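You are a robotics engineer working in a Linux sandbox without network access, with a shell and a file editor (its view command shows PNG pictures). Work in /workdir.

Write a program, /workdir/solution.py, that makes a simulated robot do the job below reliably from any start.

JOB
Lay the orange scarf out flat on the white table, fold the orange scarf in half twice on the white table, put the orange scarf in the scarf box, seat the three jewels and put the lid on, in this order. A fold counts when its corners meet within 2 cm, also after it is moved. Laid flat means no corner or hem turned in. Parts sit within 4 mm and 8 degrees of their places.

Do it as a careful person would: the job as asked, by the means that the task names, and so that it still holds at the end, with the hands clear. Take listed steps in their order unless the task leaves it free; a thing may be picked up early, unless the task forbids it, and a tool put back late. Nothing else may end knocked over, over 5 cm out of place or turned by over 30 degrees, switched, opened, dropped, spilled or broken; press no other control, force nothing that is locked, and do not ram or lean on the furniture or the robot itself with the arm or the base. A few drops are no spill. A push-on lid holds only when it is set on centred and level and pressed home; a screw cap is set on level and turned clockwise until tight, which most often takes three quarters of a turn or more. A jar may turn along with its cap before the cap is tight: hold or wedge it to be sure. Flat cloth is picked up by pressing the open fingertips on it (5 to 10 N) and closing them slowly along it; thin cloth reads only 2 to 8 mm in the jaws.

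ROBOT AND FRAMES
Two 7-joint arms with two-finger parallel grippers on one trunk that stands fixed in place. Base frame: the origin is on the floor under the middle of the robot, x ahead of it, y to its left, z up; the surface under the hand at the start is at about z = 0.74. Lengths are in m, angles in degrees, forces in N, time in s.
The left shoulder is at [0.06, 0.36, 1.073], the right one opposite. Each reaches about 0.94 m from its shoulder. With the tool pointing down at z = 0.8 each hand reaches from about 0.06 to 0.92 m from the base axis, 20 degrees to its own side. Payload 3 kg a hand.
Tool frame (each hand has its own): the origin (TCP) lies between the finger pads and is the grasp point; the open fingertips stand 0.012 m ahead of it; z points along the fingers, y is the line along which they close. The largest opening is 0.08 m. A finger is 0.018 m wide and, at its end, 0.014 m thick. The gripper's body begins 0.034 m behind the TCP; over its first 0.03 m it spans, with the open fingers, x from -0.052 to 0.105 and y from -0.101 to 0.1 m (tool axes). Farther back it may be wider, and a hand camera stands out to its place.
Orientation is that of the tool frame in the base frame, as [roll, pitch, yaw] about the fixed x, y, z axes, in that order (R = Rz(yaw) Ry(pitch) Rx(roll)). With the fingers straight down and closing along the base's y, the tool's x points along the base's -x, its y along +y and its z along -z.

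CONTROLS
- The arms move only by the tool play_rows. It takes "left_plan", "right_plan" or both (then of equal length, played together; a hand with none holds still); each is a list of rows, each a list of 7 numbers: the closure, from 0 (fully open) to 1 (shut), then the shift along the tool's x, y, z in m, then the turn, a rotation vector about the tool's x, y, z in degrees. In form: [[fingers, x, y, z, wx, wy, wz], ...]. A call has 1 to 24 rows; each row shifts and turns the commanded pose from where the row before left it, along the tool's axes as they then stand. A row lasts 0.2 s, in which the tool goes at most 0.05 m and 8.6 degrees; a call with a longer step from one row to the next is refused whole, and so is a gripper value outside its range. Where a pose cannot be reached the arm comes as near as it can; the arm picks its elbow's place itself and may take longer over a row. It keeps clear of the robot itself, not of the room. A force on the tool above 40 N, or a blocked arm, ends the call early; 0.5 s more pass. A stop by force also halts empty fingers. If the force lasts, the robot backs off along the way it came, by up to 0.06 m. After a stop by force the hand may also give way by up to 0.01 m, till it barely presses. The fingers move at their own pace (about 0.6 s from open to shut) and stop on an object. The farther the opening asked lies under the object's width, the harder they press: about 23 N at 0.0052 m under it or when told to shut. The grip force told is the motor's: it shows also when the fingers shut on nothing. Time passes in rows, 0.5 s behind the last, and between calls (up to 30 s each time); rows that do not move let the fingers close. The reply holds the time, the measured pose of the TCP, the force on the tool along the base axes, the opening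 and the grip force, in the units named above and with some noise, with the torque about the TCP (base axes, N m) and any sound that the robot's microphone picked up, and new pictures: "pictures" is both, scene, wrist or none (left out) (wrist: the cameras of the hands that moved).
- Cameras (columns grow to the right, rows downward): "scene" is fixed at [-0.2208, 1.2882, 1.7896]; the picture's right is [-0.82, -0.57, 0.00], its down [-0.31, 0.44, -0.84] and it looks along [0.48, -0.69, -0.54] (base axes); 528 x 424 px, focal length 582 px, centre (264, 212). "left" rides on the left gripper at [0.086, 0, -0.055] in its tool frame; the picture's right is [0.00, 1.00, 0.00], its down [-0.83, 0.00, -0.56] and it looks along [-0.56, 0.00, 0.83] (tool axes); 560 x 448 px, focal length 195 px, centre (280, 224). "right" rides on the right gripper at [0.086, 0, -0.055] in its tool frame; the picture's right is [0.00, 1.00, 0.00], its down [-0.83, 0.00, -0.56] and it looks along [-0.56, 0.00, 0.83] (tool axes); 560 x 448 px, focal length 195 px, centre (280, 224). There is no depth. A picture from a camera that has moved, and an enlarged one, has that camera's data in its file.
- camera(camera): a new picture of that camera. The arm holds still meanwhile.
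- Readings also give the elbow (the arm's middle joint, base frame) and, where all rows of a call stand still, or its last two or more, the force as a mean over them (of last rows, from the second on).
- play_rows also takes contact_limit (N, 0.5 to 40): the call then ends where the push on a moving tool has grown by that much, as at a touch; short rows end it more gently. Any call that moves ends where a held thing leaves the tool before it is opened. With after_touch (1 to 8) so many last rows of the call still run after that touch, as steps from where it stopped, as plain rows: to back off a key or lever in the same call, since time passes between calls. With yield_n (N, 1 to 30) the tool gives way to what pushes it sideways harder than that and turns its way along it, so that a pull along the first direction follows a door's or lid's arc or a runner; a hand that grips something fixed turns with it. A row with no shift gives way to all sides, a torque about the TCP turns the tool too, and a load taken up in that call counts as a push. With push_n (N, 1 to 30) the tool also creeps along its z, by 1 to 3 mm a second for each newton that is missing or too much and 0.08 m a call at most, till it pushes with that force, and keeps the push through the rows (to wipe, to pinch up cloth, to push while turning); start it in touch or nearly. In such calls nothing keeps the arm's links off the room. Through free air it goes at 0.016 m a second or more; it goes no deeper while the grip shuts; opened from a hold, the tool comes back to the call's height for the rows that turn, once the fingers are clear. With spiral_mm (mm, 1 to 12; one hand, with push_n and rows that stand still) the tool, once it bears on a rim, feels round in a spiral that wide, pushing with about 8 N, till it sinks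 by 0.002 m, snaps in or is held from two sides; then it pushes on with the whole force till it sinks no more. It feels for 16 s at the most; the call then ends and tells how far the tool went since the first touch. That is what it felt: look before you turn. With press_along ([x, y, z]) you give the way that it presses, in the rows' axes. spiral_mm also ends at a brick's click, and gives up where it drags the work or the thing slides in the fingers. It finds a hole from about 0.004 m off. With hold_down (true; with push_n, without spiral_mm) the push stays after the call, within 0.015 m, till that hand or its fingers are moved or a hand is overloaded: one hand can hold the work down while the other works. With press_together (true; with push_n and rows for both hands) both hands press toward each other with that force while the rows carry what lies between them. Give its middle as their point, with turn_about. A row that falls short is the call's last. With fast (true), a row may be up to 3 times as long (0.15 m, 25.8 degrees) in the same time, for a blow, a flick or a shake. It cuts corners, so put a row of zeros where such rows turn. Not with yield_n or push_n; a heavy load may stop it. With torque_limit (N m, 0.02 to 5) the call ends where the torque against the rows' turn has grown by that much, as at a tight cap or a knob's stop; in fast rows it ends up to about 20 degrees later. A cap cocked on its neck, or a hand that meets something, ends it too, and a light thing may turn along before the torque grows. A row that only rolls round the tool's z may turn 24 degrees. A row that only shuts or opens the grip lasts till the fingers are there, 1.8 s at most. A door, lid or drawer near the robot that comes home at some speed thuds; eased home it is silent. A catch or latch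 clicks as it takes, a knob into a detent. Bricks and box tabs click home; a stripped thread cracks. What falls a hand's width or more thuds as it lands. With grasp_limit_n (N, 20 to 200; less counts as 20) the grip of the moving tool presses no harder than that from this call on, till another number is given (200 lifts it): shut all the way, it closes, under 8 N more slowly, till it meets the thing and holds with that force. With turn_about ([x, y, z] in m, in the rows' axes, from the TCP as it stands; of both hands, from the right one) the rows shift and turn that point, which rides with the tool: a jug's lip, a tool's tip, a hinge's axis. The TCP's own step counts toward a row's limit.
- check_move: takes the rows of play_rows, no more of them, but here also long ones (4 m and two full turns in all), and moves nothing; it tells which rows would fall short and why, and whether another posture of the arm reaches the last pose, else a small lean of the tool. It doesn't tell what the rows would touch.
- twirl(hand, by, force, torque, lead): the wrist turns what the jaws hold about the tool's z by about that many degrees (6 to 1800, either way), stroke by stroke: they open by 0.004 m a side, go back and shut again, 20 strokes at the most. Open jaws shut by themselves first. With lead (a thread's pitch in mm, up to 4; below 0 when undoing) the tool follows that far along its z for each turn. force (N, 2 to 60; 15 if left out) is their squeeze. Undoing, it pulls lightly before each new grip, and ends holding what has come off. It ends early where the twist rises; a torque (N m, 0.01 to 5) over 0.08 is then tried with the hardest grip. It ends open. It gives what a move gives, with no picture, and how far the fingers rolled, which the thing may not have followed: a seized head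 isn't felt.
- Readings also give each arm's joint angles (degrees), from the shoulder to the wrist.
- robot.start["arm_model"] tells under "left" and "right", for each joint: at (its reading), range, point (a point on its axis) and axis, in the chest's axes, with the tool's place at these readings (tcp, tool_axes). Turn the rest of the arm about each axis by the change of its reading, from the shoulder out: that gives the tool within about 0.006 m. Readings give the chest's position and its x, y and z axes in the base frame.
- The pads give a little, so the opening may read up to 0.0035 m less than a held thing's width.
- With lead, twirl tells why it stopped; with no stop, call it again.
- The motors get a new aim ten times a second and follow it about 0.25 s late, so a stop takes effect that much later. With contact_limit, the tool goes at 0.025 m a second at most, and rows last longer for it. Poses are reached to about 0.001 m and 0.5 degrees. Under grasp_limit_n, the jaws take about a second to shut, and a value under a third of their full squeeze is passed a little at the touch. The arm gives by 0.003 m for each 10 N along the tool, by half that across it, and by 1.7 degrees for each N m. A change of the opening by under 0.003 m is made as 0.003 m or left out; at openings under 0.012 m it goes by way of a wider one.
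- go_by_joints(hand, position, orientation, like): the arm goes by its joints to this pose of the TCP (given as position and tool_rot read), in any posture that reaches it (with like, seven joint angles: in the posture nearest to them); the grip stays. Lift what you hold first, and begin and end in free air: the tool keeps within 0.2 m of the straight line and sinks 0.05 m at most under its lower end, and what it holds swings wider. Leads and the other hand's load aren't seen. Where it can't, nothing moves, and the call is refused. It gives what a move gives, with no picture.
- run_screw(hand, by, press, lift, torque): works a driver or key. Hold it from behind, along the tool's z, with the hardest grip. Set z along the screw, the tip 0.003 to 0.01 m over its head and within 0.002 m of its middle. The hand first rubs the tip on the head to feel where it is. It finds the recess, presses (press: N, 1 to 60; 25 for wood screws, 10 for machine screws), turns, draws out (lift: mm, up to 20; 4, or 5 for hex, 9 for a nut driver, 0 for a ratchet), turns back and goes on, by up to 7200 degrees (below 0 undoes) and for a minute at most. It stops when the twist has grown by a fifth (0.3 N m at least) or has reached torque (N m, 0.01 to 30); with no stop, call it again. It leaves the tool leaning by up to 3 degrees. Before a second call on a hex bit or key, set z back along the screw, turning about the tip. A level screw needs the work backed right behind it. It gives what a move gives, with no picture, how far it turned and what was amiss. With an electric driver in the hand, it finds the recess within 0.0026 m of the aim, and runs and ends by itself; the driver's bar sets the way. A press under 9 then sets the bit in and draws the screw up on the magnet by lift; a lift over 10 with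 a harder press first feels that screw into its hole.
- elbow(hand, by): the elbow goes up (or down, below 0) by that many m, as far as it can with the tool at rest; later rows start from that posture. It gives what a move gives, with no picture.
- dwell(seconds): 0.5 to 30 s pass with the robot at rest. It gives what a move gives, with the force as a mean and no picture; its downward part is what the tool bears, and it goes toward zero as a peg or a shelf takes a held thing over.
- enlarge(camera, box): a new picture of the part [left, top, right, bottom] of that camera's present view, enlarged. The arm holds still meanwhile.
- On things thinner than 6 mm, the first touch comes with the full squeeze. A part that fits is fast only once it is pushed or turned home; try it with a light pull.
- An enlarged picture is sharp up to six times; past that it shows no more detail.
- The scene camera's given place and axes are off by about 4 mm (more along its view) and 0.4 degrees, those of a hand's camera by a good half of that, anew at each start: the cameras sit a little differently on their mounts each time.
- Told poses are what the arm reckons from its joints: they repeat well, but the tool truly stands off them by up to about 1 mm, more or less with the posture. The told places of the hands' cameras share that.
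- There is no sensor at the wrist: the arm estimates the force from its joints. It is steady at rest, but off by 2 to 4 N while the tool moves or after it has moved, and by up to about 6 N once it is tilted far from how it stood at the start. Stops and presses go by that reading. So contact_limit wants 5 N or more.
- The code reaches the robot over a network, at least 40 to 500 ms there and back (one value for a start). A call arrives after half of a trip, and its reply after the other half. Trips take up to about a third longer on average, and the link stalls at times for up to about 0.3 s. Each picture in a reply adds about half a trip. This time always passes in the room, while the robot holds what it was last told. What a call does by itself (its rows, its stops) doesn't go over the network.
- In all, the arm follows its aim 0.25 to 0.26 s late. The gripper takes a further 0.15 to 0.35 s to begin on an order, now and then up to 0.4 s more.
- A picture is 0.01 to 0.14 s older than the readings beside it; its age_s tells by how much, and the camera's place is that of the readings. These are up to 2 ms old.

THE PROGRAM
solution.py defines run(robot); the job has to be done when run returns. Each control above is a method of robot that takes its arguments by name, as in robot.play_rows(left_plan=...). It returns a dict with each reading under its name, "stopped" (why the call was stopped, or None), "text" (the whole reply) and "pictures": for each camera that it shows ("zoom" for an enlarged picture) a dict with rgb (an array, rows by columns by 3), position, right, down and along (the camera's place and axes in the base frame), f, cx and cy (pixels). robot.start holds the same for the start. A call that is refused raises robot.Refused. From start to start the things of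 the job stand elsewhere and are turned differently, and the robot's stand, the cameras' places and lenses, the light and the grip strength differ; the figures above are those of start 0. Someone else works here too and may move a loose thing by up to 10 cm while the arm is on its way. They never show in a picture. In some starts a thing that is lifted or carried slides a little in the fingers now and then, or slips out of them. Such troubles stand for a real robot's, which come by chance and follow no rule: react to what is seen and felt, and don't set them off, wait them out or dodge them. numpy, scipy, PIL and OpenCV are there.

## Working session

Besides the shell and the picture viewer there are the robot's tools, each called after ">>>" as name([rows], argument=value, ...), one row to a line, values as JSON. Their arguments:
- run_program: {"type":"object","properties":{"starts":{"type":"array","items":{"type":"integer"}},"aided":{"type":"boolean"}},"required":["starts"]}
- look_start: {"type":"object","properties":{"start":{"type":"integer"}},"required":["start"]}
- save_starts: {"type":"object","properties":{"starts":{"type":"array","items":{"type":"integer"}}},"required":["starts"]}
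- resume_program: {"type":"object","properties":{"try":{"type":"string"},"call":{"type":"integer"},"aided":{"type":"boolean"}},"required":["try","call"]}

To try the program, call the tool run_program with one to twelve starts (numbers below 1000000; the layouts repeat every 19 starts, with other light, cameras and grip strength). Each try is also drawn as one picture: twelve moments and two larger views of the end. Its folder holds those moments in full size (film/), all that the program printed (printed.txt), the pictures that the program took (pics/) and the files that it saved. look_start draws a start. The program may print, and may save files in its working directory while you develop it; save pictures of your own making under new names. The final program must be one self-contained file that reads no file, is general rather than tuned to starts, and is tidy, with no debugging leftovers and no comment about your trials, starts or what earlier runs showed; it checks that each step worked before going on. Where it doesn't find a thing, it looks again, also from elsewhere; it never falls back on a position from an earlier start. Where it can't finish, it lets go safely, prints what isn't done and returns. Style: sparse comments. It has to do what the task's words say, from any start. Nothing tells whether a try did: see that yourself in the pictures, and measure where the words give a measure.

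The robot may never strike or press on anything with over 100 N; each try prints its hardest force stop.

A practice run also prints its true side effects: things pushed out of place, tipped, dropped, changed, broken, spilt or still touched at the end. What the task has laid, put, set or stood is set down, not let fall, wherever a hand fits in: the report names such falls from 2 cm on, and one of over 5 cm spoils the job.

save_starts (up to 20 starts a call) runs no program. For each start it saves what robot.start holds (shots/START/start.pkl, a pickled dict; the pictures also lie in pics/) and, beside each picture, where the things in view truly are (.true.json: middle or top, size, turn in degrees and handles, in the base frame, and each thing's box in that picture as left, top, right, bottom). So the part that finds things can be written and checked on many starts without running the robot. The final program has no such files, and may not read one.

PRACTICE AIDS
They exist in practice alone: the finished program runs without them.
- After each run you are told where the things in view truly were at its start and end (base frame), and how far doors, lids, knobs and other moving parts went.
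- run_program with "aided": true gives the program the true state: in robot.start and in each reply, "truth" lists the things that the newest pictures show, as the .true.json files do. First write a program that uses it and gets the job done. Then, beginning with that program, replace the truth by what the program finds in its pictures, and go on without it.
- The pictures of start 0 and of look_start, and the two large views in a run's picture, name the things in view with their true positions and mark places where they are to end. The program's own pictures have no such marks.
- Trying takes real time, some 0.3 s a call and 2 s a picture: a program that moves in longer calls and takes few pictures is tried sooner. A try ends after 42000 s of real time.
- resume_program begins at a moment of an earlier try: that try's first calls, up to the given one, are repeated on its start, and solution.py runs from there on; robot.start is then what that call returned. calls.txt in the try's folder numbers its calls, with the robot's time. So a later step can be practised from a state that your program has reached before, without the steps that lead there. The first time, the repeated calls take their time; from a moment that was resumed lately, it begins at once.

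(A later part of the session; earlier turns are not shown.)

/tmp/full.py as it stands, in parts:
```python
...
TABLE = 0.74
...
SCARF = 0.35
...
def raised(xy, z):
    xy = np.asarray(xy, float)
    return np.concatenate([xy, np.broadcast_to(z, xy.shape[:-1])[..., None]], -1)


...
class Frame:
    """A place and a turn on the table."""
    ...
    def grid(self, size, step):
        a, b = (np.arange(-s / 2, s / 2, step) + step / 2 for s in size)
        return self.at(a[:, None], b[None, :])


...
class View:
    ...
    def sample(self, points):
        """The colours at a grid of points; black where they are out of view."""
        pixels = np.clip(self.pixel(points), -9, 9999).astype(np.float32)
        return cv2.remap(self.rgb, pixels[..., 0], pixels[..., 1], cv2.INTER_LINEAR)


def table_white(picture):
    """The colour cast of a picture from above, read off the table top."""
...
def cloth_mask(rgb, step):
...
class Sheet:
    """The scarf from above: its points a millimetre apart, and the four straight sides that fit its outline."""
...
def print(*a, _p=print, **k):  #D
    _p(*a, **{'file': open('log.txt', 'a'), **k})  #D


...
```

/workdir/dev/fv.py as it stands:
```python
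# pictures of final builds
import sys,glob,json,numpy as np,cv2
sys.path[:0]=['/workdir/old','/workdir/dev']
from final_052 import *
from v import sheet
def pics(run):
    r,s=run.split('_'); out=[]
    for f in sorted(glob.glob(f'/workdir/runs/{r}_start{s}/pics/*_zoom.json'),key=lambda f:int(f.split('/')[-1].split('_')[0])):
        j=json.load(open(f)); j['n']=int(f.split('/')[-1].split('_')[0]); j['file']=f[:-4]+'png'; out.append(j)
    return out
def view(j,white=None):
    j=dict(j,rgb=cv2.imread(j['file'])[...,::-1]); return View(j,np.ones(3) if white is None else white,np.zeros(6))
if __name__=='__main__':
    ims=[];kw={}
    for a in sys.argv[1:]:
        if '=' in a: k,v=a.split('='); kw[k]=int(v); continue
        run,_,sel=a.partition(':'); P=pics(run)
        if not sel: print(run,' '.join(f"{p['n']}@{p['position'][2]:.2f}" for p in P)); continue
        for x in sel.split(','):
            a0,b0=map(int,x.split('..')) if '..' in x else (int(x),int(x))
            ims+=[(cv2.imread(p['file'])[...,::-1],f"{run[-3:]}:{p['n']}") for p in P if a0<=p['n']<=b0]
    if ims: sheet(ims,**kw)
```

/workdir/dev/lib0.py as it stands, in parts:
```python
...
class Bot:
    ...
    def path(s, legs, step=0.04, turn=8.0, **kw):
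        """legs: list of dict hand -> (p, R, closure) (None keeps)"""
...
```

View /workdir/pics/a.png

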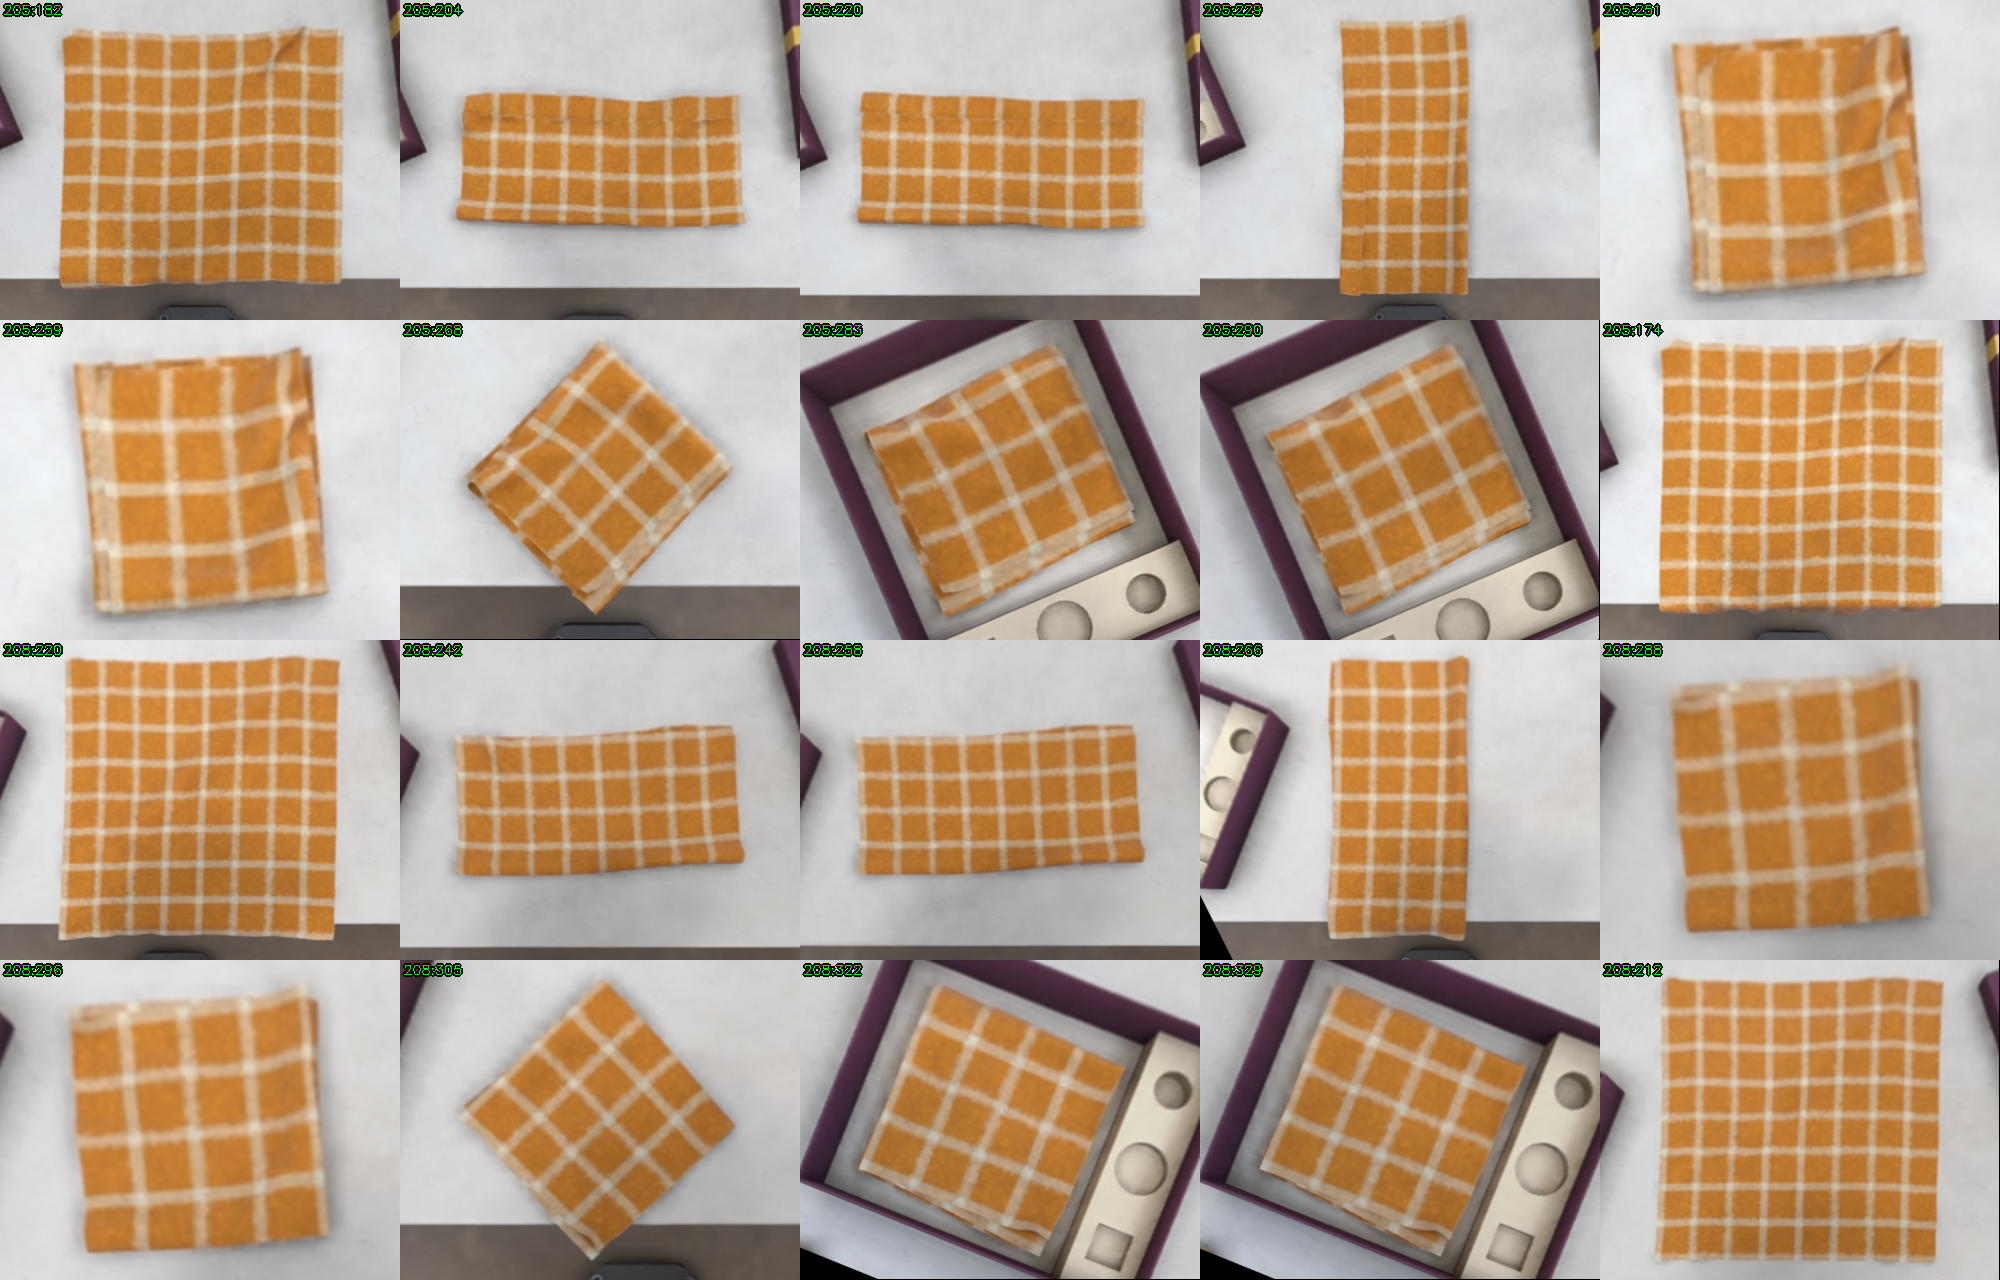

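```bash
cd /workdir; python3 dev/z4.py 047,048,050 | cut -c1-170; python3 dev/lay4.py 047,048,050 | tail -4
```

```text
047 127 idx 3 f1 1/2/3/2 dx R -4 L 0 dy R 1 L 5 oh [22 20] f2 1/2/5/6 1/2/4/6 box 5/6/10/11 5/6/10/11 | 12 1 4 xy 10
047 128 idx 3 f1 1/2/3/2 dx R -8 L 2 dy R 0 L 4 oh [20 18] f2 1/2/2/8 1/2/2/8 box 5/7/11/14 5/6/9/13 | 12 2 4 xy 10
047 131 idx 1 f1 1/7/9/5 dx R -7 L 1 dy R 8 L 0 oh [18 22] f2 1/3/2/6 1/3/2/5 box 5/8/7/15 5/9/9/13 | 22 1 4 xy 21
047 134 idx 3 f1 1/8/1/1 dx R -7 L -2 dy R 4 L 6 oh [18 18] f2 1/4/6/6 1/4/6/6 box 11/18/18/14 5/9/11/10 | 16 1 4 xy 15
047 135 idx 1 f1 1/5/5/0 dx R -3 L 10 dy R -1 L 18 oh [22 18] f2 1/5/6/15 1/5/5/18 box 5/9/9/23 5/9/9/23 | 24 1 4 xy 16
047 136 idx 3 f1 1/4/7/1 dx R -5 L 1 dy R -2 L 7 oh [16 20] f2 1/3/3/11 1/3/3/11 box 5/7/8/16 5/7/8/16 | 19 1 4 xy 16
047 137 idx 0 f1 8/7/3/1 dx R -12 L -2 dy R -4 L 0 oh [20 18] f2 7/5/8/12 7/5/8/12 box 10/9/10/18 10/9/10/18 | 15 2 4 xy 12
047 138 idx 1 f1 1/2/11/9 dx R -1 L 2 dy R 4 L 1 oh [20 22] f2 1/2/4/6 1/2/2/5 box 5/6/8/10 5/6/8/10 | 15 1 4 xy 14
048 140 idx 1 f1 1/2/10/10 dx R -8 L 3 dy R 1 L -1 oh [18 20] f2 1/2/2/3 1/2/2/3 box 5/6/6/8 5/6/6/8 | 10 1 2 xy 10
048 141 idx 3 f1 1/2/3/3 dx R -11 L 4 dy R 3 L -1 oh [20 20] f2 1/2/8/8 1/2/7/8 box 5/6/12/12 5/6/12/12 | 15 1 4 xy 13
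048 143 idx 3 f1 1/3/7/8 dx R -10 L -7 dy R 3 L 3 oh [18 22] f2 1/2/1/3 1/2/1/2 box 5/7/9/11 5/7/9/11 | 12 1 4 xy 11
048 144 idx 1 f1 1/1/7/1 dx R -2 L 12 dy R -6 L 1 oh [18 24] f2 1/1/9/8 1/1/5/8 box 5/6/11/15 5/6/10/16 | 14 1 4 xy 12
048 145 idx 2 f1 1/2/5/1 dx R 0 L -1 dy R 0 L 2 oh [12 24] f2 1/2/3/9 1/2/3/8 box 5/6/7/17 5/6/7/17 | 21 1 4 xy 17
048 146 idx 3 f1 1/2/5/4 dx R -4 L 2 dy R 0 L 2 oh [20 20] f2 1/2/2/4 1/2/2/4 box 5/6/9/10 5/6/9/10 | 10 1 4 xy 9
048 147 idx 1 f1 2/3/3/1 dx R -4 L -2 dy R 3 L 3 oh [12 20] f2 2/3/4/14 2/2/4/14 box 6/6/8/23 6/6/8/22 | 20 1 4 xy 11
048 148 idx 1 f1 1/1/10/1 dx R -4 L 11 dy R -5 L 8 oh [14 22] f2 1/1/6/13 1/1/6/11 box 5/5/11/20 5/5/11/19 | 17 2 4 xy 9
048 149 idx 1 f1 1/2/2/1 dx R -2 L 9 dy R 0 L 0 oh [18 22] f2 1/2/2/5 1/2/2/5 box 5/6/6/11 5/6/6/11 | 13 1 4 xy 11
048 150 idx 1 f1 1/6/6/4 dx R 1 L 0 dy R 5 L 2 oh [22 22] f2 1/3/3/5 1/3/3/5 box 5/7/8/9 5/8/7/9 | 10 2 3 xy 10
050 139 idx 1 f1 1/2/14/4 dx R 0 L -1 dy R 1 L 4 oh [14 20] f2 1/2/1/5 1/2/1/4 box 5/6/6/9 5/6/6/9 | 11 1 4 xy 10
050 142 idx 3 f1 1/2/5/1 dx R -6 L 0 dy R 8 L 5 oh [20 22] f2 1/2/5/10 1/2/5/10 box 5/7/13/16 5/6/9/14 | 17 2 4 xy 15
050 144 idx 1 f1 4/9/3/1 dx R -3 L 4 dy R 4 L 3 oh [20 22] f2 4/9/12/16 4/7/10/16 box 7/11/14/21 7/11/14/21 | 19 1 4 xy 14
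050 145 idx 3 f1 1/3/10/3 dx R -14 L 6 dy R -5 L -1 oh [18 20] f2 1/1/1/18 1/1/1/18 box 5/5/7/24 5/5/7/23 | 23 1 4 xy 15
050 147 idx 1 f1 2/3/7/1 dx R -4 L 9 dy R 3 L -1 oh [14 18] f2 2/3/7/15 2/2/2/12 box 6/6/7/16 6/6/7/16 | 15 1 4 xy 11
050 148 idx 3 f1 4/8/3/1 dx R -2 L 4 dy R 3 L 3 oh [16 18] f2 3/4/5/12 3/4/5/12 box 6/8/10/17 6/8/10/17 | 16 1 4 xy 14
050 151 idx 1 f1 3/2/3/1 dx R -13 L 0 dy R 20 L 6 oh [18 22] f2 1/1/3/8 1/1/3/8 box 6/6/11/14 6/6/11/14 | 26 2 3 xy 25
050 152 idx 1 f1 2/5/7/6 dx R -5 L -1 dy R 2 L 1 oh [20 20] f2 2/3/4/6 2/3/4/5 box 8/10/11/13 7/10/11/13 | 12 1 4 xy 10
050 153 idx 1 f1 1/2/7/5 dx R -7 L 2 dy R 0 L 1 oh [18 20] f2 1/2/3/5 1/2/3/4 box 5/6/7/9 5/6/7/9 | 10 1 2 xy 10
050 154 idx 1 f1 3/3/13/1 dx R -10 L 3 dy R -3 L 2 oh [16 20] f2 2/2/3/14 2/2/3/13 box 5/6/7/18 5/6/7/18 | 17 1 4 xy 12
050 155 idx 1 f1 1/2/1/3 dx R -4 L 6 dy R 1 L 0 oh [18 20] f2 1/2/9/8 1/2/9/8 box 5/6/15/13 5/6/15/13 | 12 1 4 xy 9
050 156 idx 1 f1 2/5/5/6 dx R -5 L 12 dy R -3 L 4 oh [14 20] f2 1/1/3/5 1/1/4/5 box 5/5/10/10 5/5/10/10 | 17 1 4 xy 16
fold2 mean [[-1.4, -5.1], [4.1, -1.1], [-3.6, -4.3]] sd [[4.4, 3.8], [3.6, 2.3], [4.2, 5.1]]
wiped mean [[-1.3, -5.0], [4.5, -0.6], [-2.5, -2.7]] sd [[4.4, 3.8], [4.2, 2.2], [4.8, 4.2]]
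box mean [[-2.6, -6.5], [-0.2, -3.0], [-9.4, -4.2]] sd [[4.5, 3.6], [4.8, 3.0], [5.2, 4.7]]
end mean [[-2.4, -6.6], [0.0, -2.9], [-8.7, -3.7]] sd [[4.4, 3.4], [4.6, 3.2], [5.2, 5.0]]
```

```bash
cd /workdir; cat > dev/st52.py <<'E'
import sys; sys.path[:0]=['/workdir/dev']
from fv import *
def sheet_at(p,wh,edge):
    v=view(p,wh); grid=Frame((edge+.23,v.origin[1])).grid((.54,.8),.001); rgb=v.sample(raised(grid,TABLE+.002))
    beyond,red=grid[...,0]<edge+.003,rgb[...,0]; rgb[beyond&(red<1.5*rgb[...,2])&(red<1.4*np.median(red[beyond]))]=0
    return Sheet(grid[cloth_mask(rgb,.001)])
def stages(run):
    P=pics(run); z=[p['position'][2] for p in P]
    F=[i for i in range(len(P)-4) if all(.93<z[i+k]<.975 for k in(0,1)) and all(.87<z[i+k]<.93 for k in(2,3)) and P[i+1]['n']==P[i]['n']+1]
    return P,F[-2],F[-1]
if __name__=='__main__':
  for s in sys.argv[2:]:
    run=f'{sys.argv[1]}_{s}'; P,a,b=stages(run); wh=table_white(dict(P[0],rgb=cv2.imread(P[0]['file'])[...,::-1]))
    edge=round(P[a-1]['position'][0]-.034,3); edge=.371 if edge<.396 else .421
    o=[]
    for i in (a-2,a-1,a+4,a+5,b-1,b+4,b+5):
        sh=sheet_at(P[i],wh,edge); m=lambda v:'/'.join('%d'%round(x*1000) for x in v)
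        if i in(a-2,a-1,b-1): o.append(f"{P[i]['n']} near {m([sh.tip[k][0]-edge for k in Sheet.CORNERS[:2]])} over {m([SCARF+edge-sh.corner[k][0] for k in Sheet.CORNERS[:1:-1]])}")
        else: o.append(f"{P[i]['n']} {m(sh.sides)}")
    print(s,' | '.join(o))
E
(python3 dev/st52.py 052 200 201 202 203 204 205 > /tmp/w/a.txt &  python3 dev/st52.py 052 206 207 208 209 210 211 > /tmp/w/b.txt; wait); cat /tmp/w/a.txt /tmp/w/b.txt
```

```text
200 178 near 24/31 over -14/-27 | 186 near -9/-24 over 28/21 | 208 356/183/350/164 | 224 355/181/350/164 | 233 near -15/-22 over 23/16 | 255 176/174/182/179 | 263 177/174/182/179
201 661 near 38/31 over -36/-29 | 668 near -5/-22 over 16/22 | 689 363/173/352/179 | 704 363/174/352/178 | 713 near -23/-20 over 18/12 | 733 177/181/180/181 | 741 178/182/180/180
202 263 near 32/38 over -29/-36 | 271 near -17/-22 over 18/24 | 292 356/174/347/174 | 308 353/174/355/173 | 319 near -16/-23 over 16/18 | 340 178/179/179/178 | 342 179/180/179/177
203 187 near 34/36 over -38/-38 | 194 near -10/-9 over 6/6 | 216 361/173/350/176 | 233 359/174/351/176 | 241 near -8/-19 over 16/9 | 263 180/177/179/181 | 271 180/178/178/180
204 724 near 33/31 over -35/-35 | 731 near -14/-20 over 14/14 | 752 355/176/355/176 | 767 355/177/355/175 | 775 near -20/-25 over 15/21 | 796 181/179/177/179 | 804 182/181/178/179
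205 174 near -9/-5 over 38/32 | 182 near -12/-6 over 51/50 | 204 357/162/347/167 | 220 355/162/358/164 | 229 near -21/-22 over 20/17 | 251 158/175/160/181 | 259 160/174/166/181
206 171 near 34/46 over -36/-38 | 179 near -9/-12 over 10/18 | 201 358/175/352/178 | 217 357/175/352/179 | 226 near -12/-15 over 9/5 | 248 181/180/177/177 | 256 182/181/177/178
207 200 near 37/34 over -27/-36 | 207 near -10/-17 over 21/14 | 231 357/173/347/177 | 247 355/173/348/175 | 258 near -13/-24 over 13/15 | 282 172/181/181/174 | 284 176/180/180/177
208 212 near 39/34 over -37/-42 | 220 near -11/-19 over 13/7 | 242 360/177/355/178 | 258 360/177/356/178 | 266 near -13/-22 over 14/14 | 288 177/183/182/179 | 296 177/183/183/180
209 277 near 26/31 over -24/-33 | 285 near -16/-17 over 17/23 | 306 358/174/356/177 | 322 360/173/356/178 | 330 near -22/-20 over 17/14 | 352 180/180/180/181 | 360 181/180/180/181
210 340 near 28/42 over -35/-39 | 348 near -18/-17 over 8/21 | 369 364/178/358/179 | 385 362/178/358/178 | 393 near -18/-23 over 11/11 | 414 181/178/181/182 | 422 181/178/180/182
211 337 near 31/32 over -32/-35 | 345 near -17/-19 over 16/18 | 366 360/173/354/179 | 381 360/173/355/178 | 390 near -18/-16 over 20/20 | 411 180/179/176/181 | 419 181/180/176/182
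```

```bash
cd /workdir; sed 's/print(run,d\[-3:\],.idx.,order\[3\],/print(order,run,d[-3:],"idx",order[3],/' dev/z4.py > /tmp/w/z4o.py; python3 /tmp/w/z4o.py 047,048,050 | cut -c1-12 | sort | uniq -c; grep -h " overhang " runs/04[5-8]*/log.txt runs/050*/log.txt | python3 -c "
import sys,numpy as np
a=np.array([eval(l.split('overhang ')[1]) for l in sys.stdin]); print(len(a),np.sort(a.min(1))[:14])"; python3 dev/fv.py 052_204 | tr ' ' '\n' | awk -F@ '$1>815 && $1<960' | tr '\n' ' '; echo; python3 dev/fv.py 052_202 | tr ' ' '\n' | awk -F@ '$1>400 && $1<520' | tr '\n' ' '; python3 dev/fv.py cols=5 w=400 052_205:166 052_204:850..885 052_204:1129,1140,1142,1154,1161
```

```text
      7 [0, 1, 2, 3]
      8 [0, 3, 2, 1]
      1 [1, 0, 3, 2]
      1 [1, 2, 3, 0]
      3 [2, 1, 0, 3]
     10 [2, 3, 0, 1]
124 [-0.0035  0.0045  0.0055  0.0055  0.0075  0.0085  0.0095  0.0095  0.0095
  0.0105  0.0105  0.0105  0.0115  0.0115]
828@1.06 835@1.06 837@1.04 839@0.92 851@1.25 852@1.25 854@1.25 856@0.95 864@1.23 865@1.24 867@1.23 871@0.95 879@1.31 880@1.30 882@1.31 884@0.95 892@1.25 893@1.26 895@1.26 897@0.95 905@1.24 906@1.23 908@1.24 912@0.95 921@1.30 922@1.30 924@1.30 926@0.95 934@1.25 935@1.25 937@1.25 939@0.95 947@1.23 948@1.23 950@1.23 954@0.95 
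403@1.04 405@0.92 419@1.04 421@0.92 436@1.05 447@1.24 448@1.24 450@1.24 453@1.05 465@1.06 467@1.05 482@1.30 483@1.30 485@1.31 488@1.26 489@1.25 491@1.26 493@1.23 494@1.23 496@1.24 498@1.05 500@1.06 505@1.30 506@1.31 508@1.30 510@1.25 511@1.25 513@1.25 515@1.24 516@1.24 518@1.23 
```

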